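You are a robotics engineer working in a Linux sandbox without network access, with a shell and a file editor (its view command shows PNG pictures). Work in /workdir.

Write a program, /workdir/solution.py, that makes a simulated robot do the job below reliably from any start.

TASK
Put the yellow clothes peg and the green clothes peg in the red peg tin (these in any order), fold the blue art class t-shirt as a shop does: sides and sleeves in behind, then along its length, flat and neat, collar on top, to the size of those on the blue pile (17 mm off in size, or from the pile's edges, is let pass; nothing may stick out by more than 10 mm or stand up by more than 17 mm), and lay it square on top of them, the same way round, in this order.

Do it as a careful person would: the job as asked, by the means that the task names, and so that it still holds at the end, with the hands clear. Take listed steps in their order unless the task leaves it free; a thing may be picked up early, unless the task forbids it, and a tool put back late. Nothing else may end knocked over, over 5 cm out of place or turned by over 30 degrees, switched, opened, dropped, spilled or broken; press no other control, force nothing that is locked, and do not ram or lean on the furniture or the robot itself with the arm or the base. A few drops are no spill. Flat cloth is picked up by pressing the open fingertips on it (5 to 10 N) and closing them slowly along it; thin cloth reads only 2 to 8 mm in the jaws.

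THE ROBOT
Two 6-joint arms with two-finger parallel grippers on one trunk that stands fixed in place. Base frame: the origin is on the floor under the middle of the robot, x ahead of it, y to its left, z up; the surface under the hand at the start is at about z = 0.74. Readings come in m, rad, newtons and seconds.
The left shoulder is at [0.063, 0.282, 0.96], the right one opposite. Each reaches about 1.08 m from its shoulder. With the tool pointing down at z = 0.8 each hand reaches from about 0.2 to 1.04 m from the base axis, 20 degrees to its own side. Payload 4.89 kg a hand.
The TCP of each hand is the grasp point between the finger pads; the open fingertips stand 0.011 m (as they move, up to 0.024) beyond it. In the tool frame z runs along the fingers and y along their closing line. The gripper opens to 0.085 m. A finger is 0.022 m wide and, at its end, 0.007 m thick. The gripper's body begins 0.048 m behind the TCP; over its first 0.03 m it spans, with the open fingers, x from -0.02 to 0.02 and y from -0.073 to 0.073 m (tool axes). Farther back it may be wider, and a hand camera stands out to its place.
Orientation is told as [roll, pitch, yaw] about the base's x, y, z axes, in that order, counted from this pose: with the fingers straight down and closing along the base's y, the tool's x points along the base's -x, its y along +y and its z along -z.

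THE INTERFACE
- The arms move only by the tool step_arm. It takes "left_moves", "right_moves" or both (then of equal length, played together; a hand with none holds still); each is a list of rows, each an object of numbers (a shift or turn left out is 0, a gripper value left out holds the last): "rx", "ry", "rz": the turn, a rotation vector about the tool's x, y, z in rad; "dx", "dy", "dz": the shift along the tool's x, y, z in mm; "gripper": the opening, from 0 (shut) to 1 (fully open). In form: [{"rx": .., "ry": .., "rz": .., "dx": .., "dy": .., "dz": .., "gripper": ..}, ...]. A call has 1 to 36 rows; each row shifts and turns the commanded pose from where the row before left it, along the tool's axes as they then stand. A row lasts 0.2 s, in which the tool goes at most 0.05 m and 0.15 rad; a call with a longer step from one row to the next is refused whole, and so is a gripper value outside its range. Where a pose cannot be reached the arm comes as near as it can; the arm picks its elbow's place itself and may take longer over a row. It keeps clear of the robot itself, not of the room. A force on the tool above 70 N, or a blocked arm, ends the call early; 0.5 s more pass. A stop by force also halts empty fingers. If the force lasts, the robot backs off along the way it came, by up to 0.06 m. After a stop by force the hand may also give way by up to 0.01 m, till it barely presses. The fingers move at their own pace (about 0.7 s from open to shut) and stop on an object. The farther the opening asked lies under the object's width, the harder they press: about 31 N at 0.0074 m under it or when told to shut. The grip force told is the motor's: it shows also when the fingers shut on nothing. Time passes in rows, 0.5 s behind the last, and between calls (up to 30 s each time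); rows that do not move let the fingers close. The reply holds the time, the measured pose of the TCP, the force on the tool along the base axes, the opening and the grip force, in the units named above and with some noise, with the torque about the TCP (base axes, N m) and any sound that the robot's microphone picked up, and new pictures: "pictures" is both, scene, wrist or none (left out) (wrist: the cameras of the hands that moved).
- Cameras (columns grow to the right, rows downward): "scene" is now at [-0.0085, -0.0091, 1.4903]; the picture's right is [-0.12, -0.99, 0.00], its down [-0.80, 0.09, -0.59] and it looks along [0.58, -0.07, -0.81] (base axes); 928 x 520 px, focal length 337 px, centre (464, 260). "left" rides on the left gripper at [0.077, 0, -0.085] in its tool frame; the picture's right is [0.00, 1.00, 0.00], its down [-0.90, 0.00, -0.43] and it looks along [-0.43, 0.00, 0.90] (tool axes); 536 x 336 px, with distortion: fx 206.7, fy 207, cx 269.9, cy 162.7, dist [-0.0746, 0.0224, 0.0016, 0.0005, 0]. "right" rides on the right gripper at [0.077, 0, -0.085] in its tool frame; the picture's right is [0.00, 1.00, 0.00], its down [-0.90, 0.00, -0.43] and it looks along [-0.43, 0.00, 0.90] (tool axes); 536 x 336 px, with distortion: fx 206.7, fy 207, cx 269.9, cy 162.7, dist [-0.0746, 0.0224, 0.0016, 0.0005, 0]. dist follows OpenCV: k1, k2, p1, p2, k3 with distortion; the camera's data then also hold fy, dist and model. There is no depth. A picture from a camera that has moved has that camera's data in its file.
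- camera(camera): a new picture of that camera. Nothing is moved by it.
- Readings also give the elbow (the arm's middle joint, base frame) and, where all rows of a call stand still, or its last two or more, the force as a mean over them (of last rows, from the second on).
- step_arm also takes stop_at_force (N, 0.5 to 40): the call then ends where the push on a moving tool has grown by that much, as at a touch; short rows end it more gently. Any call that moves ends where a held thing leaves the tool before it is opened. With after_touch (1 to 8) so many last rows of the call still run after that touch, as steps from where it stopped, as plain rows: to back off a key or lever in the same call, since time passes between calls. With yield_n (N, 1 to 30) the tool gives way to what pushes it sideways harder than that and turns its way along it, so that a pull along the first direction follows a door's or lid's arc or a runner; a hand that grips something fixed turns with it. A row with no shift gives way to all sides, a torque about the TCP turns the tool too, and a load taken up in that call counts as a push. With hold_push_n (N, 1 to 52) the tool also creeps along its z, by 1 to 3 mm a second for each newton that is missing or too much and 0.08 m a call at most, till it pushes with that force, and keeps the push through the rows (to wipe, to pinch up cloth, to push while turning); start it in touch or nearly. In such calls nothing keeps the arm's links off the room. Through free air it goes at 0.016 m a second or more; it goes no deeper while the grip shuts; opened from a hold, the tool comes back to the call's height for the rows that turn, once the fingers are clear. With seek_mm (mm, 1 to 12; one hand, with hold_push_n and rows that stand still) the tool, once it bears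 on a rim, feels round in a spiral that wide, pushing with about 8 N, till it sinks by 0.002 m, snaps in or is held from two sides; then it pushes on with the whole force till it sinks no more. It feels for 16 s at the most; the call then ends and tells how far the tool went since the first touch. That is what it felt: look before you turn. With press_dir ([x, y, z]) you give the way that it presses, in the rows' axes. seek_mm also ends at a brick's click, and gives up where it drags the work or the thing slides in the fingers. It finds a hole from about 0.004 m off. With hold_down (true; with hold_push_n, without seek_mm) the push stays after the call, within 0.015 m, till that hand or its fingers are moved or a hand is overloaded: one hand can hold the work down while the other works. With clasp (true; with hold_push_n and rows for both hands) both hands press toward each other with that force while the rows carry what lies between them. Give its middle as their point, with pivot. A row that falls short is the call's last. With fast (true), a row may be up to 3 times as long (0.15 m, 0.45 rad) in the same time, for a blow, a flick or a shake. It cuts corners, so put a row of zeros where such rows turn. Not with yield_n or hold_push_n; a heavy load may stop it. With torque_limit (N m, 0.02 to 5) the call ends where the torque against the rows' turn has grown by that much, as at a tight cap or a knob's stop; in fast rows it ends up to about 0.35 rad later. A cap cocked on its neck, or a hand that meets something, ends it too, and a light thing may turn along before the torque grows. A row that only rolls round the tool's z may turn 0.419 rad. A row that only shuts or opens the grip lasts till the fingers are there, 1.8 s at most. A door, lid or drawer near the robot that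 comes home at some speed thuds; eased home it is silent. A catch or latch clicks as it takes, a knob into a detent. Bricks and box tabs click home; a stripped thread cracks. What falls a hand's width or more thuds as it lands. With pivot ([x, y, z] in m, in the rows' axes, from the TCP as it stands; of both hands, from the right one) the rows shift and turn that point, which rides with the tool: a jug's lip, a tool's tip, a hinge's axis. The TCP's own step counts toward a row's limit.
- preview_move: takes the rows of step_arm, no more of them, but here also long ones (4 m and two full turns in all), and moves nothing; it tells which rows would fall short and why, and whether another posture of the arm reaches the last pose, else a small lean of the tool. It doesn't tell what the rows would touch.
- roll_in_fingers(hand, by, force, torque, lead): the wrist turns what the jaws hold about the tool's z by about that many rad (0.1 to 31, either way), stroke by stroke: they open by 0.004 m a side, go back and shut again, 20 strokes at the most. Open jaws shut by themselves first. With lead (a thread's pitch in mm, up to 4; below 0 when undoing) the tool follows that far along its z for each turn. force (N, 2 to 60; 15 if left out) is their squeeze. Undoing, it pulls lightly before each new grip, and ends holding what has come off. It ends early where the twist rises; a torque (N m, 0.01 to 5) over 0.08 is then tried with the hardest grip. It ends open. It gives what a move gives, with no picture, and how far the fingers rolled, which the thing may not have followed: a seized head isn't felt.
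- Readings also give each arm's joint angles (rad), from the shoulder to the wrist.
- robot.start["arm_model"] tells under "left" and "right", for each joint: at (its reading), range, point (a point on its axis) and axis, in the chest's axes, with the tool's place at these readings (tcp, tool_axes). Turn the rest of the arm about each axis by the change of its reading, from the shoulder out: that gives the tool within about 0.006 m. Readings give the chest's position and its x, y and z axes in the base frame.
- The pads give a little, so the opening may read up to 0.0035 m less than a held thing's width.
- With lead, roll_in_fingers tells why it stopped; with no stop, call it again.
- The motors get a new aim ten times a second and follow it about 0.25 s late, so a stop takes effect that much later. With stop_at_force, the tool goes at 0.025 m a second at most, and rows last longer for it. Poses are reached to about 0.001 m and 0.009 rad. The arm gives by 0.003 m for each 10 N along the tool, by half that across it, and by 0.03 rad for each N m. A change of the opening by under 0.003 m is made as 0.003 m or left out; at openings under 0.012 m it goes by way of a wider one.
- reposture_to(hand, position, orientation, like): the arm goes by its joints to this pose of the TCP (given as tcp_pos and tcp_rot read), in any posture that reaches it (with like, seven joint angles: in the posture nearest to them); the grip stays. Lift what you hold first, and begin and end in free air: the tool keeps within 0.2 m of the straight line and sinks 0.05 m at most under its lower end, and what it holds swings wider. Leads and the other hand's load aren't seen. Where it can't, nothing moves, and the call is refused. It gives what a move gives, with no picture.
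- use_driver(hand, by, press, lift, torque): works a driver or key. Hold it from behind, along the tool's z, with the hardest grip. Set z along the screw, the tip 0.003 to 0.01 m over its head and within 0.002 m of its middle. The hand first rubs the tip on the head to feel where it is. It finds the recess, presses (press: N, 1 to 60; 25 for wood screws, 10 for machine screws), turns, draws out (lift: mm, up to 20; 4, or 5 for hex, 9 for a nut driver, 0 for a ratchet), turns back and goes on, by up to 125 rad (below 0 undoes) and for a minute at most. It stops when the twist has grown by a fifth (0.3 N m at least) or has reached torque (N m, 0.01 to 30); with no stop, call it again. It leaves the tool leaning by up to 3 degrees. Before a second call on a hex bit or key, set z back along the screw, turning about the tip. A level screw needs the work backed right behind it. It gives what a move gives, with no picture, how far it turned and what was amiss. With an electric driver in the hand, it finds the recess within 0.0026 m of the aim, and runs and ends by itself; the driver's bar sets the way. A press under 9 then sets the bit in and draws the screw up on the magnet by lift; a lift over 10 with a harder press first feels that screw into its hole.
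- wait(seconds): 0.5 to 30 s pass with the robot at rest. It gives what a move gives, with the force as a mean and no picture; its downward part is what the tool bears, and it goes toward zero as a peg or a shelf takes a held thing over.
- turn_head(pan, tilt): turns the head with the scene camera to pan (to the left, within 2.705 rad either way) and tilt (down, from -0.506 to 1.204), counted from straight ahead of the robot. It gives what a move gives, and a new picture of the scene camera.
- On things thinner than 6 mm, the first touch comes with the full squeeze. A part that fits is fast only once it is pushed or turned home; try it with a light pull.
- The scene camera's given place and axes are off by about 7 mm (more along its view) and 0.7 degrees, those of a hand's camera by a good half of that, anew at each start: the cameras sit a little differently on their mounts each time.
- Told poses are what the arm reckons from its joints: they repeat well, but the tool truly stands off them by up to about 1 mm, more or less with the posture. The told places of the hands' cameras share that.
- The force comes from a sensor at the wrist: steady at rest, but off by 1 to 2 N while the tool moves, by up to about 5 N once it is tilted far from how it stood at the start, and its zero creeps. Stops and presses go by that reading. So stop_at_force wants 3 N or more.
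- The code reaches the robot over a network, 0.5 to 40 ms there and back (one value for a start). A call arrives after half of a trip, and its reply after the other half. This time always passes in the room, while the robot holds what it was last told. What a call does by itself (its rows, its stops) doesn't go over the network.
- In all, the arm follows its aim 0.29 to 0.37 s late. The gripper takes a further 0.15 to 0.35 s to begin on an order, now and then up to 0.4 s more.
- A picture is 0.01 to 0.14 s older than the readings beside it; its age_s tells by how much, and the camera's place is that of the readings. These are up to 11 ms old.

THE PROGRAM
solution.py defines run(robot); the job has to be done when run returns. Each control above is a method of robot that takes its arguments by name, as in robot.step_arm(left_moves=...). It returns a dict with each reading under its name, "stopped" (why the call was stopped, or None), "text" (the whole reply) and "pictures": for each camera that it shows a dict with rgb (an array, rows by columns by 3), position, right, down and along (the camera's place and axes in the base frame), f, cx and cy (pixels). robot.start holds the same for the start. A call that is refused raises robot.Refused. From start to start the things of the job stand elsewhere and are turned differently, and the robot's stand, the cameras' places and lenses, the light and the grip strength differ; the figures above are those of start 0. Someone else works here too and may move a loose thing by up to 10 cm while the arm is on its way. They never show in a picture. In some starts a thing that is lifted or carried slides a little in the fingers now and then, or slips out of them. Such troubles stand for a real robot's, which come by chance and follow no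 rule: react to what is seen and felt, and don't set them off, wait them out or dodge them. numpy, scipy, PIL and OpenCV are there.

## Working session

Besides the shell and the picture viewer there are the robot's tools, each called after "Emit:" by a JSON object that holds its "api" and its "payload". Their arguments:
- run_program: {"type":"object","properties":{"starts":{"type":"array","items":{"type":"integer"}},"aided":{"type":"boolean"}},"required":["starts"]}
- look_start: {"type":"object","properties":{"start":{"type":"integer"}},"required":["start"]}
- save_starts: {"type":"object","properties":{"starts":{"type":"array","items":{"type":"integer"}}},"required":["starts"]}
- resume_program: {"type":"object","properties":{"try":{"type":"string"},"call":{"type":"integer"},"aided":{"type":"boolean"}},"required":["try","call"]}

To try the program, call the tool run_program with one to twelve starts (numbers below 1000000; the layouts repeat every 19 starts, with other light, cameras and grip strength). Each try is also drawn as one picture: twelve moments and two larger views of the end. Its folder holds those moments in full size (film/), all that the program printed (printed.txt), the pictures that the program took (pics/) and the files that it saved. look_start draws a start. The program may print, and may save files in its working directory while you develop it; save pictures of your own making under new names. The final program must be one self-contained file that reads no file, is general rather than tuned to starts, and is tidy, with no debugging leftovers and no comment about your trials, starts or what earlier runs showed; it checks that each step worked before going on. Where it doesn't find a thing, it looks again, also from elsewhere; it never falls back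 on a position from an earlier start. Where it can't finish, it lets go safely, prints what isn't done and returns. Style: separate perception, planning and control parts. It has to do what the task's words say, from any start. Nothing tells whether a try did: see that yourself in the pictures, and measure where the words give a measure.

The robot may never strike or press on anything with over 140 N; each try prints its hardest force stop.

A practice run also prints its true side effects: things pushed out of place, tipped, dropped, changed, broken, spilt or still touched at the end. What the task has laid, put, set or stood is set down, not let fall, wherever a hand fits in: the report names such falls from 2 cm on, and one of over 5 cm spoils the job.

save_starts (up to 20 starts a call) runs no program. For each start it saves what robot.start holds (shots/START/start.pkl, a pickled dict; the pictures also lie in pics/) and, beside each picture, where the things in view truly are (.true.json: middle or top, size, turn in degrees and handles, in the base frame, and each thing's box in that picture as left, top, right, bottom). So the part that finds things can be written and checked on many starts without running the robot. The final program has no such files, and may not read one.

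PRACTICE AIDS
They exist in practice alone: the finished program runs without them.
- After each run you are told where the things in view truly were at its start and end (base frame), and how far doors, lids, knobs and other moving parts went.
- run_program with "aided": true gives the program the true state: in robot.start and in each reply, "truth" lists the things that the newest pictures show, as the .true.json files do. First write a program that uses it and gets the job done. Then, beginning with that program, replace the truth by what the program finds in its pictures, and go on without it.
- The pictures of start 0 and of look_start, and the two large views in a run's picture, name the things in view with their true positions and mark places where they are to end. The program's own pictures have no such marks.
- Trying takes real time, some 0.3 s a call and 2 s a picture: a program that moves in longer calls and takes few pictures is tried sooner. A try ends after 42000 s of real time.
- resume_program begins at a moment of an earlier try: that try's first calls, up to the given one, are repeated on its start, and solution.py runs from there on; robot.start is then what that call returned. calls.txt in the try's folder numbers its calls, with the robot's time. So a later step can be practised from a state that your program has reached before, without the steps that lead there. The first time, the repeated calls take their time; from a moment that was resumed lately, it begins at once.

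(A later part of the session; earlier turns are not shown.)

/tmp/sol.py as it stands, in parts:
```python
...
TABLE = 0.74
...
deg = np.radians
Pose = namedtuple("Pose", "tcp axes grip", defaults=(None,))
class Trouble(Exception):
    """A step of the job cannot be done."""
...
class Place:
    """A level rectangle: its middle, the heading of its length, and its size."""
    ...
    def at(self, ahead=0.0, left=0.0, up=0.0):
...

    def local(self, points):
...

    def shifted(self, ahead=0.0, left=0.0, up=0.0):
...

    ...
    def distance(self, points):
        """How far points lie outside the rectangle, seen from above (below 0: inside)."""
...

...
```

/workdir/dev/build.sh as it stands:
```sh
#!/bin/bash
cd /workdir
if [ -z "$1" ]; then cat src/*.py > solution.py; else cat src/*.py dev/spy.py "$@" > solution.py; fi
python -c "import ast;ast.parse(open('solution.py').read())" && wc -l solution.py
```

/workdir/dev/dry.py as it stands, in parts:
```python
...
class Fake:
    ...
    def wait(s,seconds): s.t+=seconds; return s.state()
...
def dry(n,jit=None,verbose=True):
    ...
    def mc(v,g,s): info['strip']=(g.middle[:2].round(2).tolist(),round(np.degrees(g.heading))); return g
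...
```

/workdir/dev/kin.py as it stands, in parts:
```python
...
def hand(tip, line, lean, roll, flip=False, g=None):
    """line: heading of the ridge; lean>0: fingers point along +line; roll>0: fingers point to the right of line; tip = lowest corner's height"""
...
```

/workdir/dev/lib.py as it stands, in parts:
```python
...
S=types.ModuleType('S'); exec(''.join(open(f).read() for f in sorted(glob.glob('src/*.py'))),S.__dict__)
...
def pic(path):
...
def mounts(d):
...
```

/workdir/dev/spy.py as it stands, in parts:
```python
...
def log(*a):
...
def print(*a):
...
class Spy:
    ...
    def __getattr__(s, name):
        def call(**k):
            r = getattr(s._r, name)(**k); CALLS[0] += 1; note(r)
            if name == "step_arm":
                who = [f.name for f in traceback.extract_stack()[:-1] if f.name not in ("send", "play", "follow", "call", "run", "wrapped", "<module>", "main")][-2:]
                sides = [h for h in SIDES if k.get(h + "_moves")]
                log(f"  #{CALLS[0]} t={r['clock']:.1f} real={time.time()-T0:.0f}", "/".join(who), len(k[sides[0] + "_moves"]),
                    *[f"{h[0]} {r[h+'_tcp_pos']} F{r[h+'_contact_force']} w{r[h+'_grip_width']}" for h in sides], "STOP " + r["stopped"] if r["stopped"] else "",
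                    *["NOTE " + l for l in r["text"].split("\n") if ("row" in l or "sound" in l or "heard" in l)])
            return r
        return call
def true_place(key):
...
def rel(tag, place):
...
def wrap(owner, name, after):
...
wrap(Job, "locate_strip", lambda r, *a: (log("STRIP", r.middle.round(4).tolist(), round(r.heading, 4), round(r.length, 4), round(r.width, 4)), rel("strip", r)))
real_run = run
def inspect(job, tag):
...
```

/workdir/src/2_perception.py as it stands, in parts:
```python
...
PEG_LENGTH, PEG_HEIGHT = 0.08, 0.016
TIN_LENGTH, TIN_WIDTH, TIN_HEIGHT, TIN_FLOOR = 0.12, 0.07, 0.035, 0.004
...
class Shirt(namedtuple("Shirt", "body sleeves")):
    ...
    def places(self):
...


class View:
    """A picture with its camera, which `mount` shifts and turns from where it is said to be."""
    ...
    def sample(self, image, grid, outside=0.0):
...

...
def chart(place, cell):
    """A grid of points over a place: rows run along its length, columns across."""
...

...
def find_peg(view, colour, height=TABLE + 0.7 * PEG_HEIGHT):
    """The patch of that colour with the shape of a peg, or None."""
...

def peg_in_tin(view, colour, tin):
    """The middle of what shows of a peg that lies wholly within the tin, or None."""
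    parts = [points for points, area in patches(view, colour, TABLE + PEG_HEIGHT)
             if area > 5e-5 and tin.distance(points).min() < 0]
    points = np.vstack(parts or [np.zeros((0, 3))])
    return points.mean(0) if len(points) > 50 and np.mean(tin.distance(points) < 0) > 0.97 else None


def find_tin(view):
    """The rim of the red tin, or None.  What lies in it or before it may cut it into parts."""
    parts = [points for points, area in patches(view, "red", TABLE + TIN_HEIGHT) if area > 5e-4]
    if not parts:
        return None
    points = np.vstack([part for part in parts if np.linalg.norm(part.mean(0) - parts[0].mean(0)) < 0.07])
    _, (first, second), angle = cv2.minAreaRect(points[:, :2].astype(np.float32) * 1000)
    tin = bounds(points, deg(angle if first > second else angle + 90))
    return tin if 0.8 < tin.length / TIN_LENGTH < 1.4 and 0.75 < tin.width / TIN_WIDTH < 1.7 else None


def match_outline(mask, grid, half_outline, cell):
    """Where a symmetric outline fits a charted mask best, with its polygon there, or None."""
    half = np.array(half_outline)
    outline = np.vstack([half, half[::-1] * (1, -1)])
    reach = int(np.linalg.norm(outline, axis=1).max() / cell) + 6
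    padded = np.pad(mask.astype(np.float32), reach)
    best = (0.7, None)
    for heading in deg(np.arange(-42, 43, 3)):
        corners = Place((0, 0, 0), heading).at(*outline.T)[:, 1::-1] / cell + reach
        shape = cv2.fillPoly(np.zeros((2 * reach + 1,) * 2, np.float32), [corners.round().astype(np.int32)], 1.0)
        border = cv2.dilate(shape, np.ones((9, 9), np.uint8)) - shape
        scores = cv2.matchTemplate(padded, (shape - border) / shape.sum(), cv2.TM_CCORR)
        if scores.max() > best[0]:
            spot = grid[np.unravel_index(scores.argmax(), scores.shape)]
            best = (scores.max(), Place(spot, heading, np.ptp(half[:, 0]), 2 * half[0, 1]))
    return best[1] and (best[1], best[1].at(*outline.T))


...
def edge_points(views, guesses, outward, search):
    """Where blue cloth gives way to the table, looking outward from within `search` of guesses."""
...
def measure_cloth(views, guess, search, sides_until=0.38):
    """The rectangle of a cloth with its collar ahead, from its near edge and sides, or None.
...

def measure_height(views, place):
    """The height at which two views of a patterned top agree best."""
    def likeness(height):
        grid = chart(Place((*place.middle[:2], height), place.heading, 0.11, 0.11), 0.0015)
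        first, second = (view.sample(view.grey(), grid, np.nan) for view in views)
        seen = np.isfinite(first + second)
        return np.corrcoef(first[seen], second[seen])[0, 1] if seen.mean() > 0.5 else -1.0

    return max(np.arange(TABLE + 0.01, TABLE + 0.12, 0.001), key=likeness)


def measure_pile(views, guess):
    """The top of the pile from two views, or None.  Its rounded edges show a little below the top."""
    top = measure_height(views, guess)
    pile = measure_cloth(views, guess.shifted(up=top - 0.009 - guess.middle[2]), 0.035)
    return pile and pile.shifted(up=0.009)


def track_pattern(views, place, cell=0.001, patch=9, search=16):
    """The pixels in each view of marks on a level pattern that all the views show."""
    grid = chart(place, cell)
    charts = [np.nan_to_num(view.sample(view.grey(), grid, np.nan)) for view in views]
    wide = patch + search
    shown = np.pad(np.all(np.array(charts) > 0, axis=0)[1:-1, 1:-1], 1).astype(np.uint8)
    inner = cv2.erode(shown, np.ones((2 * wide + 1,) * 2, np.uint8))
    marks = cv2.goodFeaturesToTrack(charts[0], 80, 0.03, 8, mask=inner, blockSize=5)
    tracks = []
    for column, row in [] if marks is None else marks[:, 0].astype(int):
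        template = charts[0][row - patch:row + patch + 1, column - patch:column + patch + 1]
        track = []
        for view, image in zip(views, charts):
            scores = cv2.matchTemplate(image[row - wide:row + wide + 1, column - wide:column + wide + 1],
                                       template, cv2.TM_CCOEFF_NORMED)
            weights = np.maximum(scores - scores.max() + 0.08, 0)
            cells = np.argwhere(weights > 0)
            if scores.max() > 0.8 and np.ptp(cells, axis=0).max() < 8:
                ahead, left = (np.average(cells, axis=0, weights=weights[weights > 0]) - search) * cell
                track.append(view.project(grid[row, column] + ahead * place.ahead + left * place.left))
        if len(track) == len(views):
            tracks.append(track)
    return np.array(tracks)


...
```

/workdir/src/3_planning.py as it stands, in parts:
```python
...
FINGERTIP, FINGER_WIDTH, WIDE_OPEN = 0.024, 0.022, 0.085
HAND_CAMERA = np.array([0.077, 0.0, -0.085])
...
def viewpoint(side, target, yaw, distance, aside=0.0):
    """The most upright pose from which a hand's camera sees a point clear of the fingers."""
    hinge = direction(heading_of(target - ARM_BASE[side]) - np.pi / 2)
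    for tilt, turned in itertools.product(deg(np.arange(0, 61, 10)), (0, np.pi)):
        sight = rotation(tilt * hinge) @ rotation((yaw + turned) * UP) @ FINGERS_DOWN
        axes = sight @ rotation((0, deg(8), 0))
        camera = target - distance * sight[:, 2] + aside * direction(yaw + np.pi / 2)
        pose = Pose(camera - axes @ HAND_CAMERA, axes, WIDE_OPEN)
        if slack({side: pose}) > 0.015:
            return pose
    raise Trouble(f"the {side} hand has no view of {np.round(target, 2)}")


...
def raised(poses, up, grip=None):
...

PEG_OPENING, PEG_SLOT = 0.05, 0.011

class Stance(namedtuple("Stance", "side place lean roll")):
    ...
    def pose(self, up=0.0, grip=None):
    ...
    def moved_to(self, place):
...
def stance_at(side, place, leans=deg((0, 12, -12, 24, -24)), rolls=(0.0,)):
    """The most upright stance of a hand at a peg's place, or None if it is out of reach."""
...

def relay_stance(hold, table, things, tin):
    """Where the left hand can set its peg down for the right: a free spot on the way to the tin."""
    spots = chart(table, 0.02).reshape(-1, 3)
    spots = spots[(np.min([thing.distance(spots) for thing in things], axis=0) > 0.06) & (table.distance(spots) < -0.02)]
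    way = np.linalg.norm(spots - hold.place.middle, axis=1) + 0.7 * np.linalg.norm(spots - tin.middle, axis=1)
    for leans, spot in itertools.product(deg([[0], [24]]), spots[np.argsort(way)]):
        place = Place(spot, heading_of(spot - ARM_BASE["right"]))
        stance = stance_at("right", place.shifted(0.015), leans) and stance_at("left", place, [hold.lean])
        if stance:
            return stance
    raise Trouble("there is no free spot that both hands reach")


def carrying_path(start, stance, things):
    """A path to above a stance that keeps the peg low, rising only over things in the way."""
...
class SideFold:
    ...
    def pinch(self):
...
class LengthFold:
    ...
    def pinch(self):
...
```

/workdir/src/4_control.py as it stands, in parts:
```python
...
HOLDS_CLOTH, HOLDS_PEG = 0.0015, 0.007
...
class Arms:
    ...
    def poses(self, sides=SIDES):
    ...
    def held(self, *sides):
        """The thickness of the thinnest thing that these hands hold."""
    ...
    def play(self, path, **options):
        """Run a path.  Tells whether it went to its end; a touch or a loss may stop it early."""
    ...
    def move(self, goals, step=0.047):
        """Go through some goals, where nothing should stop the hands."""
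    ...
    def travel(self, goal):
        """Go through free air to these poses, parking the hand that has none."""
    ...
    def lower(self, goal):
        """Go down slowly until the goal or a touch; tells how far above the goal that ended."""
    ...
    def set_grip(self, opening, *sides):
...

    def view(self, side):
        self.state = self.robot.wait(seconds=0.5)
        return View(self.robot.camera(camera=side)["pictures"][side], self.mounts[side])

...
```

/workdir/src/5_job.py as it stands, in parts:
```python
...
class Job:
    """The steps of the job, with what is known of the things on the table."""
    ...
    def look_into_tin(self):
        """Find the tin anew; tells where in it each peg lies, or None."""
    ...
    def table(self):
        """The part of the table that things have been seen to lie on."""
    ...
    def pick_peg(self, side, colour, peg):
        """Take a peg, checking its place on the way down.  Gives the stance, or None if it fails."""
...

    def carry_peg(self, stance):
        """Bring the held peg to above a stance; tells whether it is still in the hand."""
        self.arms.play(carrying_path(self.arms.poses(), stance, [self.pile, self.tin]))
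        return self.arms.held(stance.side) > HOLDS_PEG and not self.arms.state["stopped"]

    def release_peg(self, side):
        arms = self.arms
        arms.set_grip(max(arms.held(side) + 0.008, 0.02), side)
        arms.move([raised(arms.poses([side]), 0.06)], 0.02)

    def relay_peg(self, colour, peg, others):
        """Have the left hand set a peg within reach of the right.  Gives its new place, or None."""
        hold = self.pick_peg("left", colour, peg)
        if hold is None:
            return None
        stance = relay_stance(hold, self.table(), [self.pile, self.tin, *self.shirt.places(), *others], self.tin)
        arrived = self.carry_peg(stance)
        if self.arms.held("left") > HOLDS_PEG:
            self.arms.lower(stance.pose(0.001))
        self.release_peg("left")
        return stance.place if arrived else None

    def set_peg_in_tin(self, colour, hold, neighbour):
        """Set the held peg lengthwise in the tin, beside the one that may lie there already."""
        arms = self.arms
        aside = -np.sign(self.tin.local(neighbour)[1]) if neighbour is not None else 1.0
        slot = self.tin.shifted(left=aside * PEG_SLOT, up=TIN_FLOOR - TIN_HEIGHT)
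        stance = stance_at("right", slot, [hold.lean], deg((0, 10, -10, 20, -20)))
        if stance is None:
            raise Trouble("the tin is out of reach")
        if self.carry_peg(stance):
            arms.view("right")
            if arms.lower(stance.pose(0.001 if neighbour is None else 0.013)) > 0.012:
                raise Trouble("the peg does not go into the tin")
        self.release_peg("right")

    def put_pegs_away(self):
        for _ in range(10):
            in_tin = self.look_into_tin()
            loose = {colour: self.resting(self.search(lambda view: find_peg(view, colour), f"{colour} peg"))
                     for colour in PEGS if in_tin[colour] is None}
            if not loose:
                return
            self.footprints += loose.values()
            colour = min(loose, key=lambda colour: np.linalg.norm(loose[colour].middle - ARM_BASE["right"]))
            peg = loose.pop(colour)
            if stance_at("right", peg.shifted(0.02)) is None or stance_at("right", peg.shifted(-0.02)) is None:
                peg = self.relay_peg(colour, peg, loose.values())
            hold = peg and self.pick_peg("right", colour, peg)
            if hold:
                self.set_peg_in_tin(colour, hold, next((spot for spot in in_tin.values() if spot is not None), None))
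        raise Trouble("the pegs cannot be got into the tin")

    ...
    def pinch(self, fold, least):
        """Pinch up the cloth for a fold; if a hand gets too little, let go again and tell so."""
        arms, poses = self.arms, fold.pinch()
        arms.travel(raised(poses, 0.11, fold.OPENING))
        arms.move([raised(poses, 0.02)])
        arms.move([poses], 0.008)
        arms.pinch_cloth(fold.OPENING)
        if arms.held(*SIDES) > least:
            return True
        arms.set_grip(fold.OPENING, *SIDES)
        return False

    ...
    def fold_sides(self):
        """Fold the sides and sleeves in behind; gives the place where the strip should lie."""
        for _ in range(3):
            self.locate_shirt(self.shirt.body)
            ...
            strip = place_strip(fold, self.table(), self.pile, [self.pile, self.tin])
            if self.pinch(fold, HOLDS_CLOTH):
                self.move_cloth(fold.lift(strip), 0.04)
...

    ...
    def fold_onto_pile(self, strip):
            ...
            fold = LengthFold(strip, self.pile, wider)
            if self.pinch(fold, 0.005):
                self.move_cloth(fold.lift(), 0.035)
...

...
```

View /workdir/view/a.png

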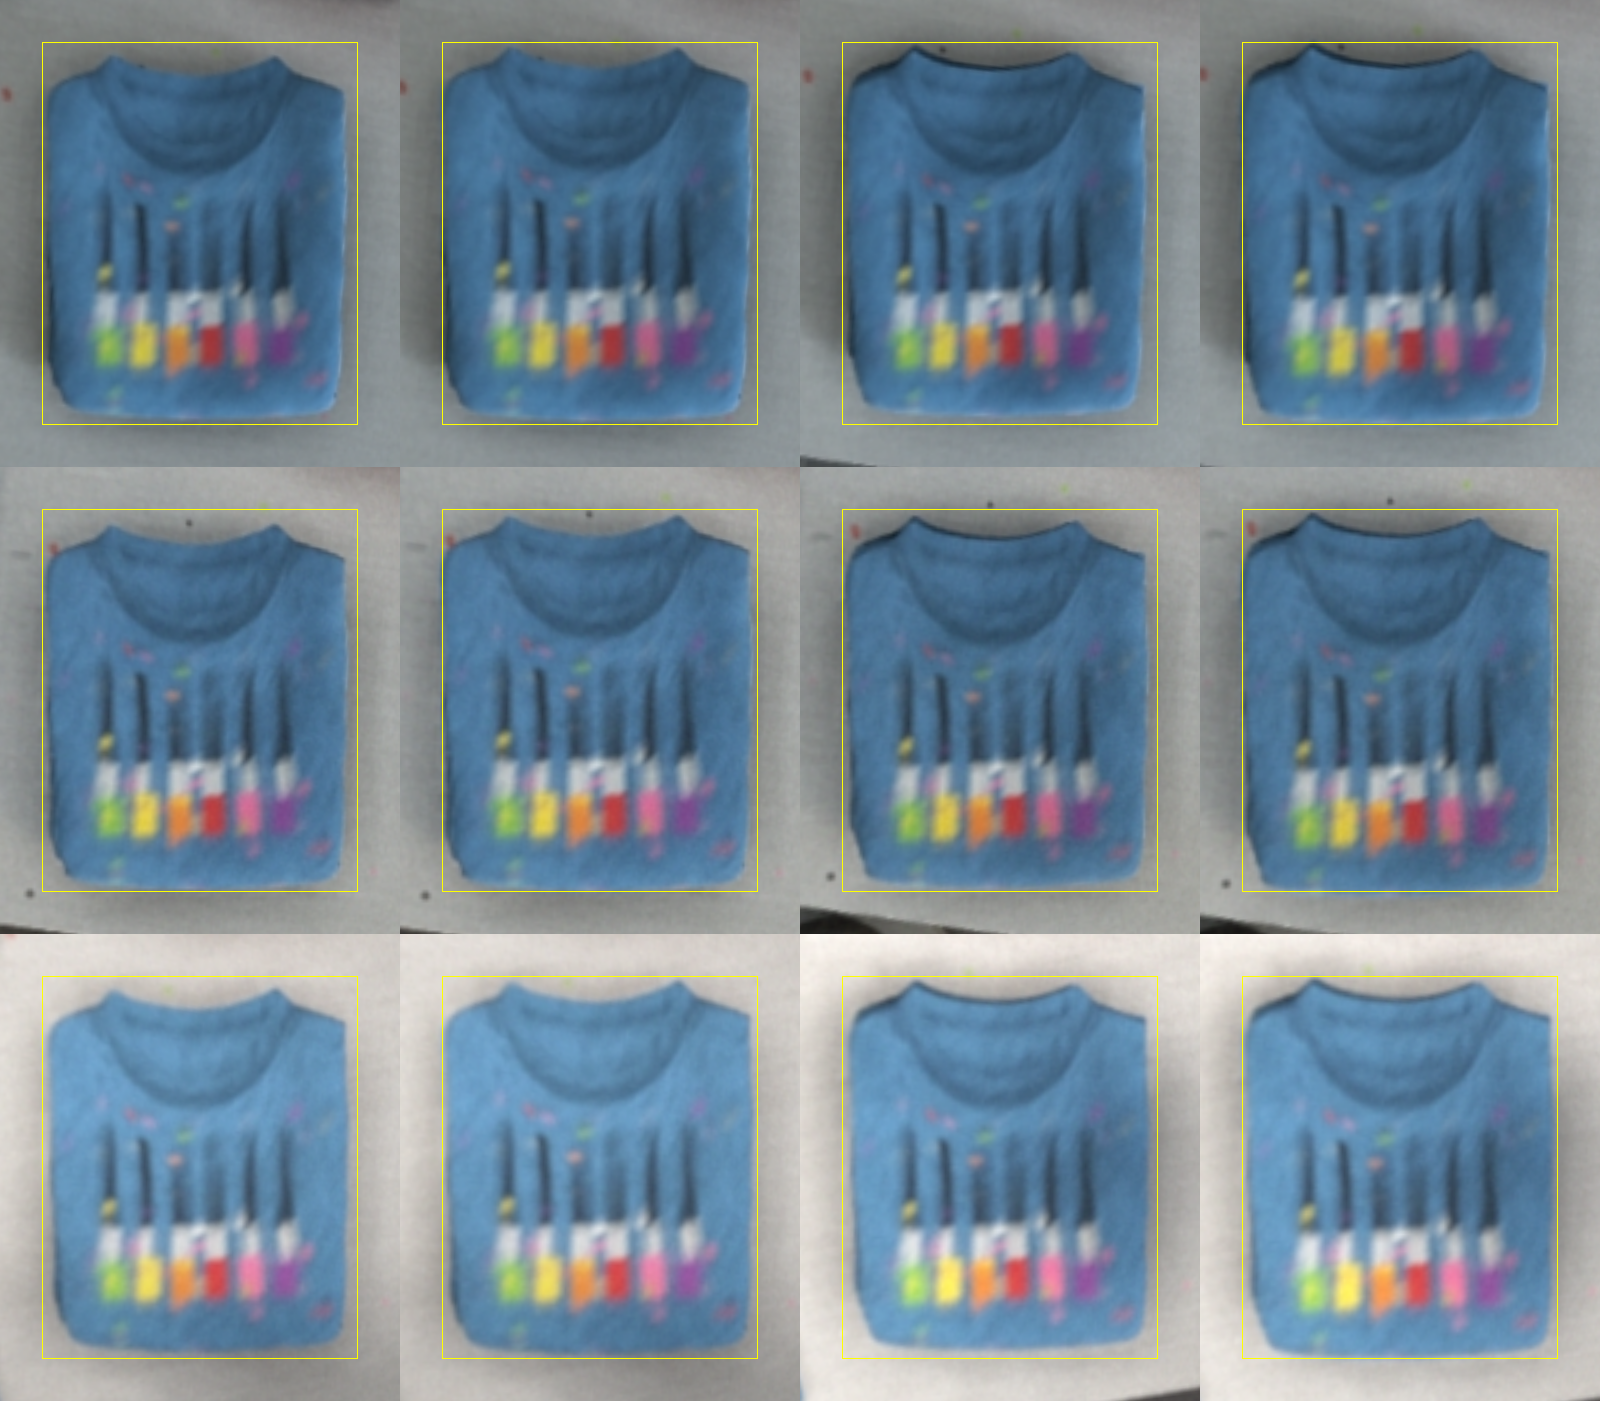

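```bash
cd /workdir && python - <<'EOF'
def sub(p,pairs):
    s=open(p).read()
    for a,b in pairs:
        if isinstance(a,tuple):
            i=s.index(a[0]); j=s.index(a[1],i); s=s[:i]+b+s[j:]
        else:
            assert s.count(a)==1,(a,s.count(a)); s=s.replace(a,b)
    open(p,'w').write(s)
sub('src/2_perception.py',[
(('def peg_in_tin','def find_tin'),'''def peg_in_tin(view, colour, tin, cell=0.001):
    """The middle of what shows of a peg that lies wholly within the tin, or None."""
    grid = chart(Place((*tin.middle[:2], TABLE + PEG_HEIGHT), tin.heading, tin.length + 0.03, tin.width + 0.03), cell)
    mask = (view.sample(view.mask(colour), grid) > 0.5).astype(np.uint8)
    points = grid[cv2.morphologyEx(mask, cv2.MORPH_OPEN, np.ones((4, 4), np.uint8)) > 0]
    inside = tin.distance(points) < 0
    return points[inside].mean(0) if inside.sum() * cell ** 2 > 1.5e-4 and inside.mean() > 0.9 else None


'''),
('def match_outline','''def tin_is_there(view, tin):
    """Whether the end of the tin that a hand above it can see is still in its place."""
    end = np.sign(tin.local(view.position)[0])
    along, across = end * np.linspace(0.025, 0.045, 5), np.linspace(-0.018, 0.018, 5)

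    def red_share(margin, up):
        points = np.array([tin.at(along, tin.width / 2 + margin), tin.at(along, -tin.width / 2 - margin),
                           tin.at(end * (tin.length / 2 + margin), across, up)])
        return (view.sample(view.mask("red"), points) > 0.5).mean(axis=1)

    return red_share(-0.006, 0.0).min() > 0.5 and red_share(0.007, -TIN_HEIGHT).max() < 0.5


def match_outline'''),
('def measure_height','''def shirt_is_there(view, body):
    """Whether the left corner of the shirt's hem is still in its place."""
    hem = edge_points([view], body.at(-body.length / 2, np.linspace(-0.2, 0.45, 20) * body.width), -body.ahead, 0.008)
    side = edge_points([view], body.at(np.linspace(-0.48, -0.3, 20) * body.length, body.width / 2), body.left, 0.008)
    return min(len(hem), len(side)) >= 6


def measure_height'''),
(('def measure_pile','def track_pattern'),'''def measure_pile(views, guess):
    """The top of the pile from two views, or None.

    Its folds are rounded, so the outline that shows lies below the print and a little within
    the full size, and the collar stands a little above the print."""
    level = measure_height(views, guess)
    pile = measure_cloth(views, guess.shifted(up=level - 0.009 - guess.middle[2]), 0.035)
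    return pile and Place((*pile.middle[:2], level + 0.006), pile.heading, pile.length + 0.007, pile.width + 0.008)


'''),
])
sub('src/3_planning.py',[
('pose = Pose(camera - axes @ HAND_CAMERA, axes, WIDE_OPEN)','pose = Pose(camera - axes @ HAND_CAMERA, axes)'),
('PEG_OPENING, PEG_SLOT = 0.05, 0.011','PEG_OPENING = 0.05'),
('def relay_stance','''def tin_stance(hold, tin, aside):
    """The right hand's stance for setting its peg lengthwise on the tin's floor, off the middle."""
    stance = stance_at("right", tin.shifted(left=aside, up=TIN_FLOOR - TIN_HEIGHT), [hold.lean], deg((0, 10, -10, 20, -20)))
    if stance is None:
        raise Trouble("the tin is out of reach")
    return stance


def relay_stance'''),
])
sub('src/5_job.py',[
(('    def carry_peg','    def put_pegs_away'),'''    def carry_peg(self, stance):
        """Bring the held peg to above a stance; tells whether it is still in the hand."""
        arms = self.arms
        for _ in range(3):
            arrived = arms.play(carrying_path(arms.poses(), stance, [self.pile, self.tin]))
            arms.pause()
            if arms.held(stance.side) < HOLDS_PEG:
                arms.set_grip(PEG_OPENING, stance.side)
                return False
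            if arrived:
                return True
        raise Trouble("the way of the peg is blocked")

    def release_peg(self, side):
        arms = self.arms
        arms.set_grip(max(arms.held(side) + 0.0065, 0.02), side)
        arms.move([raised(arms.poses([side]), 0.06)], 0.02)

    def relay_peg(self, colour, peg, others):
        """Have the left hand set a peg within reach of the right.  Gives its new place, or None."""
        hold = self.pick_peg("left", colour, peg)
        if hold is None:
            return None
        stance = relay_stance(hold, self.table(), [self.pile, self.tin, *self.shirt.places(), *others], self.tin)
        if not self.carry_peg(stance):
            return None
        self.arms.lower(stance.pose())
        self.release_peg("left")
        return stance.place

    def set_peg_in_tin(self, colour, hold, in_tin):
        """Lower the held peg into the tin, where the fingers clear its walls, and set it to one side."""
        arms = self.arms
        for _ in range(4):
            others = [spot for other, spot in in_tin.items() if other != colour and spot is not None]
            aside = -np.sign(self.tin.local(others[0])[1]) if others else 1.0
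            entry_height, final_height = (PEG_HEIGHT + 0.002, PEG_HEIGHT - 0.005) if others else (0.004, 0.0)
            entry = tin_stance(hold, self.tin, aside * 0.003)
            if not self.carry_peg(entry):
                return
            view = arms.view("right")
            if tin_is_there(view, self.tin):
                height = arms.poses()["right"].tcp[2] - entry.pose()["right"].tcp[2] + entry.place.middle[2]
                peg = find_peg(view, colour, height + PEG_HEIGHT)
                slid = self.tin.local(peg.middle)[0] if peg else 0.0
                entry = entry.moved_to(Place(entry.place.middle - slid * self.tin.ahead, self.tin.heading))
                slot = entry.moved_to(Place(entry.place.middle + aside * 0.0065 * self.tin.left, self.tin.heading))
                if arms.lower(entry.pose(entry_height)) < 0.007:
                    arms.move([slot.pose(entry_height + 0.001)], 0.004)
                    arms.lower(slot.pose(final_height))
                    self.release_peg("right")
                    return
            in_tin = self.look_into_tin()
        raise Trouble("the peg does not go into the tin")

'''),
('hold, next((spot for spot in in_tin.values() if spot is not None), None))','hold, in_tin)'),
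('''        arms.travel(raised(poses, 0.11, fold.OPENING))
        arms.move([raised(poses, 0.02)])''','''        arms.move([raised(poses, 0.02)])'''),
('''            if self.pinch(fold, HOLDS_CLOTH):''','''            self.arms.travel(raised(fold.pinch(), 0.09, fold.OPENING))
            if shirt_is_there(self.arms.view("right"), self.shirt.body) and self.pinch(fold, HOLDS_CLOTH):'''),
('''            if self.pinch(fold, 0.005):''','''            self.arms.travel(raised(fold.pinch(), 0.11, fold.OPENING))
            if self.pinch(fold, 0.005):'''),
])
sub('src/4_control.py',[
('''    def view(self, side):
        self.state = self.robot.wait(seconds=0.5)
''','''    def pause(self):
        self.state = self.robot.wait(seconds=0.5)

    def view(self, side):
        self.pause()
'''),
])
s=open('dev/dry.py').read()
s=s.replace("    def mc(","    S.tin_is_there=S.shirt_is_there=lambda *a:True\n    def mc(")
open('dev/dry.py','w').write(s)
s=open('dev/spy.py').read()
s=s.replace('real_run = run','''wrap(G, "tin_is_there", lambda r, *a: log("TINTHERE", r))
wrap(G, "shirt_is_there", lambda r, *a: log("SHIRTTHERE", r))
real_run = run''').replace('''*["NOTE " + l for l in r["text"].split("\\n") if ("row" in l or "sound" in l or "heard" in l)]''','''*["NOTE " + l[:150] for l in r["text"].split("\\n") if ("row" in l or "sound" in l or "heard" in l) and not l.startswith("stopped")]''').replace('"STOP " + r["stopped"]','"STOP " + r["stopped"][:90]')
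open('dev/spy.py','w').write(s)
open('dev/edit.py','w').write('''def sub(p,pairs):
    s=open(p).read()
    for a,b in pairs:
        if isinstance(a,tuple):
            i=s.index(a[0]); j=s.index(a[1],i); s=s[:i]+b+s[j:]
        else:
            assert s.count(a)==1,(a,s.count(a)); s=s.replace(a,b)
    open(p,'w').write(s)
''')
EOF
python dev/dry.py 0 9 12 | sed "s/'end': 'Done[^']*'//"; python - <<'EOF'
import sys; sys.path.insert(0,'/workdir/dev')
from lib import *
for n,f,tin in ((0,'066',(0.71,-0.445)),(9,'068',(0.91,-0.295)),(12,'068',(0.71,-0.295)),(12,'110',(0.704,-0.295))):
    d=f'runs/015_start{n}'; v=S.View(pic(f'{d}/pics/{f}_right.png'),mounts(d)['right'])
    print(n,[[int(S.tin_is_there(v,S.Place((tin[0]+dx,tin[1]+dy,0.775),-np.pi/2,.119,.068))) for dx,dy in offs] for offs in ([(x/1000,0) for x in range(-12,13,2)],[(0,y/1000) for y in range(-20,21,4)])])
for n,f,tin in ((0,'075',(0.703,-0.445)),(12,'077',(0.704,-0.295)),(12,'118',(0.71,-0.295))):
    d=f'runs/015_start{n}'; v=S.View(pic(f'{d}/pics/{f}_right.png'),mounts(d)['right']); t=S.find_tin(v)
    print([S.peg_in_tin(v,c,t) for c in S.PEGS])
EOF
```

```text
0 t=180 calls 69 pics 31 cpu 1 {'strip': ([0.6, 0.06], 50), } []
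9 t=224 calls 89 pics 35 cpu 1 {'relay': [[0.63, 0.39], [0.67, 0.35]], 'strip': ([0.79, 0.17], 30), } []
12 t=190 calls 79 pics 33 cpu 1 {'relay': [[0.49, 0.35]], 'strip': ([0.61, 0.17], 60), } []
0 [[0, 0, 0, 1, 1, 1, 1, 1, 1, 1, 0, 0, 0], [0, 0, 0, 0, 1, 1, 1, 1, 0, 0, 0]]
9 [[0, 0, 0, 1, 1, 1, 1, 1, 1, 0, 0, 0, 0], [0, 0, 0, 1, 1, 1, 1, 1, 1, 1, 0]]
12 [[0, 0, 0, 1, 1, 1, 1, 1, 1, 1, 0, 0, 0], [0, 0, 0, 1, 1, 1, 1, 1, 1, 1, 0]]
12 [[0, 0, 0, 1, 1, 1, 1, 1, 1, 1, 0, 0, 0], [0, 0, 0, 1, 1, 1, 1, 0, 0, 0, 0]]
[None, array([ 0.69146931, -0.44000476,  0.756     ])]
[array([ 0.69490885, -0.30539053,  0.756     ]), None]
[array([ 0.69820381, -0.30684756,  0.756     ]), array([ 0.72087875, -0.29470554,  0.756     ])]
```

```bash
cd /workdir && python - <<'EOF'
import sys; sys.path.insert(0,'dev')
from edit import sub
sub('src/2_perception.py',[('''tin.at(end * (tin.length / 2 + margin), across, up)])''','''tin.at(end * (tin.length / 2 + 1.6 * margin), across, up)])'''),
('red_share(-0.006, 0.0).min() > 0.5 and red_share(0.007, -TIN_HEIGHT)','red_share(-0.007, 0.0).min() > 0.5 and red_share(0.007, -TIN_HEIGHT)')])
EOF
cat > dev/m_full.py <<'EOF'
def main(robot):
    wrap(Job, "move_cloth", lambda r, job, *a: rel("moved", true_place("pile")))
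    pat = Job.pat_flat
    def pat_flat(job):
        inspect(job, "laid"); pat(job); inspect(job, "end")
    Job.pat_flat = pat_flat
    real_run(robot)
EOF
dev/build.sh dev/m_full.py
```

```text
1180 solution.py
```

Emit:
{"api": "run_program", "payload": {"starts": [0,1,2,3,5,7,8,9,12,15,16,18], "aided": true}}

```text
start 0: the program ran to its end; ended at 304 s after 173 calls; force stops 0; side effects: none; picture: runs/016_start0/film.png
truly, at the start (base frame, m): yellow clothes peg middle [0.54, 0.363, 0.748], turned -123.0 degrees; peg tin top [0.71, -0.445, 0.744], turned -90.0 degrees; green clothes peg middle [0.496, 0.155, 0.748], turned 21.0 degrees; blue art class t-shirt middle [0.606, -0.039, 0.742], its own corners (two of the hem, then the upper outer ends) [[0.358, 0.102, 0.742], [0.393, -0.229, 0.742], [0.747, -0.278, 0.743], [0.694, 0.224, 0.743]], the middle of its top edge [0.808, -0.018, 0.742], 100% lying open; red peg tin middle [0.71, -0.445, 0.757], turned -90.0 degrees; folded blue t-shirt middle [0.494, -0.389, 0.771], turned -82.0 degrees; folded blue t-shirt middle [0.506, -0.379, 0.75], turned -85.0 degrees
truly, at the end (base frame, m): yellow clothes peg middle [0.724, -0.449, 0.752], turned 91.0 degrees; peg tin top [0.71, -0.445, 0.744], turned -90.0 degrees; green clothes peg middle [0.696, -0.448, 0.752], turned -84.0 degrees; blue art class t-shirt middle [0.489, -0.393, 0.793], its own corners (two of the hem, then the upper outer ends) [[0.522, -0.319, 0.786], [0.54, -0.408, 0.786], [0.555, -0.35, 0.783], [0.57, -0.413, 0.789]], the middle of its top edge [0.618, -0.383, 0.763], 33% lying open; folded blue t-shirt middle [0.494, -0.389, 0.771], turned -82.0 degrees; folded blue t-shirt middle [0.506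, -0.379, 0.75], turned -85.0 degrees; red peg tin middle [0.71, -0.445, 0.757], turned -90.0 degrees
Done: the pegs are in the tin and the t-shirt lies folded on the pile.

start 1: the program ran to its end; ended at 304 s after 173 calls; force stops 0; side effects: none; picture: runs/016_start1/film.png
truly, at the start (base frame, m): yellow clothes peg middle [0.49, 0.319, 0.748], turned -61.0 degrees; peg tin top [0.81, -0.445, 0.744], turned -90.0 degrees; green clothes peg middle [0.647, 0.219, 0.748], turned 124.0 degrees; blue art class t-shirt middle [0.706, -0.039, 0.742], its own corners (two of the hem, then the upper outer ends) [[0.458, 0.102, 0.742], [0.493, -0.229, 0.742], [0.847, -0.278, 0.743], [0.794, 0.224, 0.743]], the middle of its top edge [0.908, -0.018, 0.742], 100% lying open; folded blue t-shirt middle [0.584, -0.368, 0.771], turned -95.0 degrees; folded blue t-shirt middle [0.594, -0.371, 0.75], turned -98.0 degrees
truly, at the end (base frame, m): yellow clothes peg middle [0.801, -0.446, 0.752], turned 90.0 degrees; peg tin top [0.81, -0.445, 0.744], turned -89.0 degrees; green clothes peg middle [0.82, -0.447, 0.752], turned -89.0 degrees; blue art class t-shirt middle [0.581, -0.371, 0.791], its own corners (two of the hem, then the upper outer ends) [[0.634, -0.292, 0.786], [0.631, -0.407, 0.785], [0.666, -0.361, 0.783], [0.662, -0.4, 0.789]], the middle of its top edge [0.705, -0.39, 0.761], 34% lying open; folded blue t-shirt middle [0.584, -0.368, 0.771], turned -95.0 degrees; folded blue t-shirt middle [0.594, -0.371, 0.75], turned -98.0 degrees; red peg tin middle [0.81, -0.445, 0.757], turned -89.0 degrees
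Done: the pegs are in the tin and the t-shirt lies folded on the pile.

start 2: the program ran to its end; ended at 276 s after 159 calls; force stops 0; side effects: none; picture: runs/016_start2/film.png
truly, at the start (base frame, m): yellow clothes peg middle [0.624, 0.39, 0.748], turned -131.0 degrees; peg tin top [0.81, -0.345, 0.744], turned -90.0 degrees; green clothes peg middle [0.783, 0.415, 0.748], turned -69.0 degrees; blue art class t-shirt middle [0.732, 0.047, 0.742], its own corners (two of the hem, then the upper outer ends) [[0.48, 0.18, 0.742], [0.526, -0.15, 0.742], [0.88, -0.187, 0.743], [0.811, 0.313, 0.743]], the middle of its top edge [0.933, 0.075, 0.742], 100% lying open; folded blue t-shirt middle [0.611, -0.296, 0.771], turned -80.0 degrees; folded blue t-shirt middle [0.622, -0.284, 0.75], turned -83.0 degrees; red peg tin middle [0.81, -0.345, 0.757], turned -90.0 degrees
truly, at the end (base frame, m): yellow clothes peg middle [0.795, -0.351, 0.752], turned 89.0 degrees; peg tin top [0.808, -0.345, 0.744], turned -90.0 degrees; green clothes peg middle [0.821, -0.344, 0.753], turned -102.0 degrees; blue art class t-shirt middle [0.607, -0.301, 0.793], its own corners (two of the hem, then the upper outer ends) [[0.666, -0.238, 0.788], [0.684, -0.33, 0.788], [0.659, -0.262, 0.785], [0.671, -0.328, 0.796]], the middle of its top edge [0.734, -0.291, 0.775], 32% lying open; folded blue t-shirt middle [0.611, -0.296, 0.771], turned -80.0 degrees; folded blue t-shirt middle [0.622, -0.284, 0.75], turned -83.0 degrees; red peg tin middle [0.808, -0.345, 0.757], turned -90.0 degrees
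Done: the pegs are in the tin and the t-shirt lies folded on the pile.

start 3: the program ran to its end; ended at 86 s after 43 calls; force stops 0; side effects: none; picture: runs/016_start3/film.png
truly, at the start (base frame, m): yellow clothes peg middle [0.534, 0.413, 0.748], turned -97.0 degrees; peg tin top [0.86, -0.295, 0.744], turned -90.0 degrees; green clothes peg middle [0.816, 0.453, 0.748], turned 172.0 degrees; blue art class t-shirt middle [0.784, 0.099, 0.742], its own corners (two of the hem, then the upper outer ends) [[0.539, 0.244, 0.742], [0.568, -0.087, 0.742], [0.92, -0.143, 0.743], [0.876, 0.36, 0.743]], the middle of its top edge [0.986, 0.116, 0.742], 100% lying open; folded blue t-shirt middle [0.627, -0.307, 0.771], turned -93.0 degrees; folded blue t-shirt middle [0.637, -0.306, 0.75], turned -95.0 degrees
truly, at the end (base frame, m): yellow clothes peg middle [0.534, 0.413, 0.748], turned -97.0 degrees; peg tin top [0.86, -0.295, 0.744], turned -90.0 degrees; green clothes peg middle [0.816, 0.453, 0.748], turned 172.0 degrees; blue art class t-shirt middle [0.784, 0.099, 0.742], its own corners (two of the hem, then the upper outer ends) [[0.539, 0.244, 0.742], [0.568, -0.087, 0.742], [0.92, -0.143, 0.743], [0.876, 0.36, 0.743]], the middle of its top edge [0.986, 0.116, 0.742], 100% lying open; folded blue t-shirt middle [0.627, -0.307, 0.771], turned -93.0 degrees; folded blue t-shirt middle [0.637, -0.306, 0.75], turned -95.0 degrees
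Stopped, as the open t-shirt cannot be made out.  Not done: put the pegs in the tin; fold the t-shirt and lay it on the pile.

start 5: the program ran to its end; ended at 332 s after 187 calls; force stops 0; side effects: none; picture: runs/016_start5/film.png
truly, at the start (base frame, m): yellow clothes peg middle [0.629, 0.566, 0.748], turned -178.0 degrees; peg tin top [0.81, -0.245, 0.744], turned -90.0 degrees; green clothes peg middle [0.861, 0.486, 0.748], turned 175.0 degrees; blue art class t-shirt middle [0.756, 0.175, 0.742], its own corners (two of the hem, then the upper outer ends) [[0.505, 0.309, 0.742], [0.549, -0.021, 0.742], [0.903, -0.06, 0.743], [0.836, 0.44, 0.743]], the middle of its top edge [0.957, 0.202, 0.742], 100% lying open; folded blue t-shirt middle [0.58, -0.187, 0.771], turned -97.0 degrees; folded blue t-shirt middle [0.59, -0.191, 0.75], turned -100.0 degrees
truly, at the end (base frame, m): yellow clothes peg middle [0.804, -0.239, 0.752], turned -90.0 degrees; peg tin top [0.812, -0.245, 0.744], turned -90.0 degrees; green clothes peg middle [0.833, -0.24, 0.753], turned -93.0 degrees; blue art class t-shirt middle [0.578, -0.191, 0.792], its own corners (two of the hem, then the upper outer ends) [[0.64, -0.148, 0.796], [0.624, -0.225, 0.786], [0.651, -0.179, 0.782], [0.649, -0.231, 0.789]], the middle of its top edge [0.699, -0.21, 0.761], 32% lying open; folded blue t-shirt middle [0.58, -0.187, 0.771], turned -97.0 degrees
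Done: the pegs are in the tin and the t-shirt lies folded on the pile.

start 7: the program ran to its end; ended at 308 s after 171 calls; force stops 0; side effects: none; picture: runs/016_start7/film.png
truly, at the start (base frame, m): yellow clothes peg middle [0.677, 0.308, 0.748], turned -7.0 degrees; peg tin top [0.91, -0.345, 0.744], turned -90.0 degrees; green clothes peg middle [0.738, 0.432, 0.748], turned 124.0 degrees; blue art class t-shirt middle [0.797, 0.049, 0.742], its own corners (two of the hem, then the upper outer ends) [[0.543, 0.179, 0.742], [0.593, -0.151, 0.742], [0.949, -0.183, 0.743], [0.872, 0.316, 0.743]], the middle of its top edge [0.998, 0.08, 0.742], 100% lying open; folded blue t-shirt middle [0.676, -0.256, 0.771], turned -95.0 degrees; folded blue t-shirt middle [0.686, -0.258, 0.75], turned -98.0 degrees
truly, at the end (base frame, m): yellow clothes peg middle [0.895, -0.348, 0.752], turned -90.0 degrees; peg tin top [0.905, -0.345, 0.744], turned -90.0 degrees; green clothes peg middle [0.923, -0.345, 0.753], turned 98.0 degrees; blue art class t-shirt middle [0.669, -0.255, 0.792], its own corners (two of the hem, then the upper outer ends) [[0.753, -0.211, 0.783], [0.743, -0.296, 0.786], [0.73, -0.236, 0.789], [0.739, -0.289, 0.796]], the middle of its top edge [0.792, -0.273, 0.781], 32% lying open; folded blue t-shirt middle [0.676, -0.256, 0.771], turned -95.0 degrees; folded blue t-shirt middle [0.686, -0.258, 0.75], turned -98.0 degrees
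Done: the pegs are in the tin and the t-shirt lies folded on the pile.

start 8: the program ran to its end; ended at 287 s after 156 calls; force stops 0; side effects: none; picture: runs/016_start8/film.png
truly, at the start (base frame, m): yellow clothes peg middle [0.65, 0.241, 0.748], turned -93.0 degrees; peg tin top [0.91, -0.395, 0.744], turned -90.0 degrees; green clothes peg middle [0.788, 0.31, 0.748], turned 137.0 degrees; blue art class t-shirt middle [0.806, 0.011, 0.742], its own corners (two of the hem, then the upper outer ends) [[0.558, 0.152, 0.742], [0.593, -0.179, 0.742], [0.947, -0.228, 0.743], [0.894, 0.274, 0.743]], the middle of its top edge [1.008, 0.032, 0.742], 100% lying open; folded blue t-shirt middle [0.691, -0.342, 0.771], turned -75.0 degrees; folded blue t-shirt middle [0.701, -0.329, 0.75], turned -78.0 degrees; red peg tin middle [0.91, -0.395, 0.757], turned -90.0 degrees
truly, at the end (base frame, m): yellow clothes peg middle [0.898, -0.398, 0.752], turned 91.0 degrees; peg tin top [0.909, -0.396, 0.744], turned -89.0 degrees; green clothes peg middle [0.925, -0.399, 0.753], turned 89.0 degrees; blue art class t-shirt middle [0.688, -0.344, 0.793], its own corners (two of the hem, then the upper outer ends) [[0.754, -0.272, 0.788], [0.772, -0.361, 0.791], [0.744, -0.29, 0.786], [0.755, -0.37, 0.801]], the middle of its top edge [0.805, -0.307, 0.779], 30% lying open; folded blue t-shirt middle [0.691, -0.342, 0.771], turned -75.0 degrees; folded blue t-shirt middle [0.701, -0.329, 0.75], turned -78.0 degrees
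Done: the pegs are in the tin and the t-shirt lies folded on the pile.

start 9: the program ran to its end; ended at 292 s after 156 calls; force stops 0; side effects: none; picture: runs/016_start9/film.png
truly, at the start (base frame, m): yellow clothes peg middle [0.636, 0.382, 0.748], turned 61.0 degrees; peg tin top [0.91, -0.295, 0.744], turned -90.0 degrees; green clothes peg middle [0.815, 0.398, 0.748], turned -35.0 degrees; blue art class t-shirt middle [0.852, 0.112, 0.742], its own corners (two of the hem, then the upper outer ends) [[0.615, 0.27, 0.742], [0.627, -0.063, 0.742], [0.976, -0.136, 0.743], [0.957, 0.369, 0.743]], the middle of its top edge [1.055, 0.12, 0.742], 100% lying open; folded blue t-shirt middle [0.68, -0.21, 0.771], turned -82.0 degrees; folded blue t-shirt middle [0.691, -0.199, 0.75], turned -85.0 degrees
truly, at the end (base frame, m): yellow clothes peg middle [0.893, -0.302, 0.752], turned -89.0 degrees; peg tin top [0.903, -0.295, 0.744], turned -90.0 degrees; green clothes peg middle [0.923, -0.305, 0.753], turned -89.0 degrees; blue art class t-shirt middle [0.674, -0.211, 0.793], its own corners (two of the hem, then the upper outer ends) [[0.73, -0.141, 0.786], [0.736, -0.228, 0.79], [0.739, -0.166, 0.783], [0.746, -0.239, 0.792]], the middle of its top edge [0.799, -0.193, 0.771], 32% lying open; folded blue t-shirt middle [0.679, -0.21, 0.771], turned -82.0 degrees
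Done: the pegs are in the tin and the t-shirt lies folded on the pile.

start 12: the program ran to its end; ended at 272 s after 156 calls; force stops 0; side effects: none; picture: runs/016_start12/film.png
truly, at the start (base frame, m): yellow clothes peg middle [0.591, 0.358, 0.748], turned -179.0 degrees; peg tin top [0.71, -0.295, 0.744], turned -90.0 degrees; green clothes peg middle [0.629, 0.466, 0.748], turned -10.0 degrees; blue art class t-shirt middle [0.576, 0.111, 0.742], its own corners (two of the hem, then the upper outer ends) [[0.329, 0.253, 0.742], [0.363, -0.078, 0.743], [0.715, -0.128, 0.743], [0.663, 0.371, 0.744]], the middle of its top edge [0.778, 0.131, 0.742], 100% lying open; folded blue t-shirt middle [0.497, -0.233, 0.771], turned -100.0 degrees; folded blue t-shirt middle [0.507, -0.236, 0.75], turned -102.0 degrees; red peg tin middle [0.71, -0.295, 0.757], turned -90.0 degrees
truly, at the end (base frame, m): yellow clothes peg middle [0.702, -0.313, 0.752], turned 91.0 degrees; peg tin top [0.712, -0.296, 0.744], turned -89.0 degrees; green clothes peg middle [0.722, -0.302, 0.752], turned -89.0 degrees; blue art class t-shirt middle [0.494, -0.238, 0.792], its own corners (two of the hem, then the upper outer ends) [[0.573, -0.224, 0.786], [0.557, -0.29, 0.785], [0.569, -0.217, 0.79], [0.554, -0.284, 0.794]], the middle of its top edge [0.614, -0.27, 0.774], 31% lying open; red peg tin middle [0.712, -0.296, 0.757], turned -89.0 degrees; folded blue t-shirt middle [0.497, -0.233, 0.771], turned -100.0 degrees; folded blue t-shirt middle [0.507, -0.236, 0.75], turned -102.0 degrees
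Done: the pegs are in the tin and the t-shirt lies folded on the pile.

start 15: the program ran to its end; ended at 313 s after 173 calls; force stops 0; side effects: none; picture: runs/016_start15/film.png
truly, at the start (base frame, m): yellow clothes peg middle [0.452, 0.235, 0.748], turned -132.0 degrees; peg tin top [0.76, -0.445, 0.744], turned -90.0 degrees; green clothes peg middle [0.621, 0.255, 0.748], turned -119.0 degrees; blue art class t-shirt middle [0.656, -0.039, 0.742], its own corners (two of the hem, then the upper outer ends) [[0.408, 0.102, 0.742], [0.443, -0.229, 0.742], [0.797, -0.278, 0.743], [0.744, 0.224, 0.743]], the middle of its top edge [0.858, -0.018, 0.742], 100% lying open; red peg tin middle [0.76, -0.445, 0.757], turned -90.0 degrees; folded blue t-shirt middle [0.549, -0.477, 0.771], turned -92.0 degrees; folded blue t-shirt middle [0.559, -0.476, 0.75], turned -95.0 degrees
truly, at the end (base frame, m): yellow clothes peg middle [0.752, -0.447, 0.752], turned 91.0 degrees; peg tin top [0.762, -0.445, 0.744], turned -89.0 degrees; green clothes peg middle [0.782, -0.448, 0.753], turned 96.0 degrees; blue art class t-shirt middle [0.543, -0.477, 0.792], its own corners (two of the hem, then the upper outer ends) [[0.588, -0.395, 0.788], [0.594, -0.503, 0.786], [0.604, -0.439, 0.783], [0.629, -0.5, 0.786]], the middle of its top edge [0.671, -0.5, 0.763], 34% lying open; folded blue t-shirt middle [0.549, -0.477, 0.771], turned -92.0 degrees; folded blue t-shirt middle [0.559, -0.476, 0.75], turned -95.0 degrees; red peg tin middle [0.762, -0.445, 0.757], turned -89.0 degrees
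Done: the pegs are in the tin and the t-shirt lies folded on the pile.

start 16: the program ran to its end; ended at 300 s after 169 calls; force stops 0; side effects: none; picture: runs/016_start16/film.png
truly, at the start (base frame, m): yellow clothes peg middle [0.562, 0.35, 0.748], turned 58.0 degrees; peg tin top [0.86, -0.345, 0.744], turned -90.0 degrees; green clothes peg middle [0.738, 0.412, 0.748], turned 3.0 degrees; blue art class t-shirt middle [0.756, 0.061, 0.742], its own corners (two of the hem, then the upper outer ends) [[0.508, 0.202, 0.742], [0.543, -0.129, 0.742], [0.897, -0.178, 0.743], [0.844, 0.324, 0.743]], the middle of its top edge [0.958, 0.082, 0.742], 100% lying open; folded blue t-shirt middle [0.643, -0.368, 0.771], turned -74.0 degrees; folded blue t-shirt middle [0.653, -0.356, 0.75], turned -77.0 degrees
truly, at the end (base frame, m): yellow clothes peg middle [0.849, -0.352, 0.752], turned -89.0 degrees; peg tin top [0.859, -0.345, 0.744], turned -90.0 degrees; green clothes peg middle [0.877, -0.349, 0.753], turned -88.0 degrees; blue art class t-shirt middle [0.73, 0.151, 0.747], its own corners (two of the hem, then the upper outer ends) [[0.566, 0.009, 0.742], [0.61, -0.028, 0.742], [0.746, 0.275, 0.741], [0.826, 0.199, 0.744]], the middle of its top edge [0.852, 0.295, 0.742], 49% lying open; folded blue t-shirt middle [0.643, -0.368, 0.771], turned -74.0 degrees; folded blue t-shirt middle [0.653, -0.356, 0.75], turned -77.0 degrees
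Stopped, as the layers of the t-shirt cannot be pinched up together.  Not done: fold the t-shirt and lay it on the pile.

start 18: the program ran to its end; ended at 351 s after 203 calls; force stops 0; side effects: none; picture: runs/016_start18/film.png
truly, at the start (base frame, m): yellow clothes peg middle [0.634, 0.398, 0.748], turned 44.0 degrees; peg tin top [0.86, -0.245, 0.744], turned -90.0 degrees; green clothes peg middle [0.744, 0.507, 0.748], turned 52.0 degrees; blue art class t-shirt middle [0.756, 0.161, 0.742], its own corners (two of the hem, then the upper outer ends) [[0.508, 0.302, 0.742], [0.543, -0.029, 0.742], [0.897, -0.078, 0.743], [0.844, 0.424, 0.743]], the middle of its top edge [0.958, 0.182, 0.742], 100% lying open; folded blue t-shirt middle [0.641, -0.238, 0.771], turned -105.0 degrees; folded blue t-shirt middle [0.65, -0.237, 0.75], turned -108.0 degrees; red peg tin middle [0.86, -0.245, 0.757], turned -90.0 degrees
truly, at the end (base frame, m): yellow clothes peg middle [0.851, -0.241, 0.752], turned 89.0 degrees; peg tin top [0.86, -0.245, 0.744], turned -91.0 degrees; green clothes peg middle [0.88, -0.241, 0.753], turned 86.0 degrees; blue art class t-shirt middle [0.634, -0.236, 0.793], its own corners (two of the hem, then the upper outer ends) [[0.698, -0.192, 0.785], [0.663, -0.279, 0.785], [0.708, -0.229, 0.783], [0.696, -0.274, 0.789]], the middle of its top edge [0.758, -0.275, 0.763], 32% lying open; folded blue t-shirt middle [0.641, -0.238, 0.771], turned -105.0 degrees; folded blue t-shirt middle [0.65, -0.237, 0.75], turned -108.0 degrees
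Done: the pegs are in the tin and the t-shirt lies folded on the pile.
```

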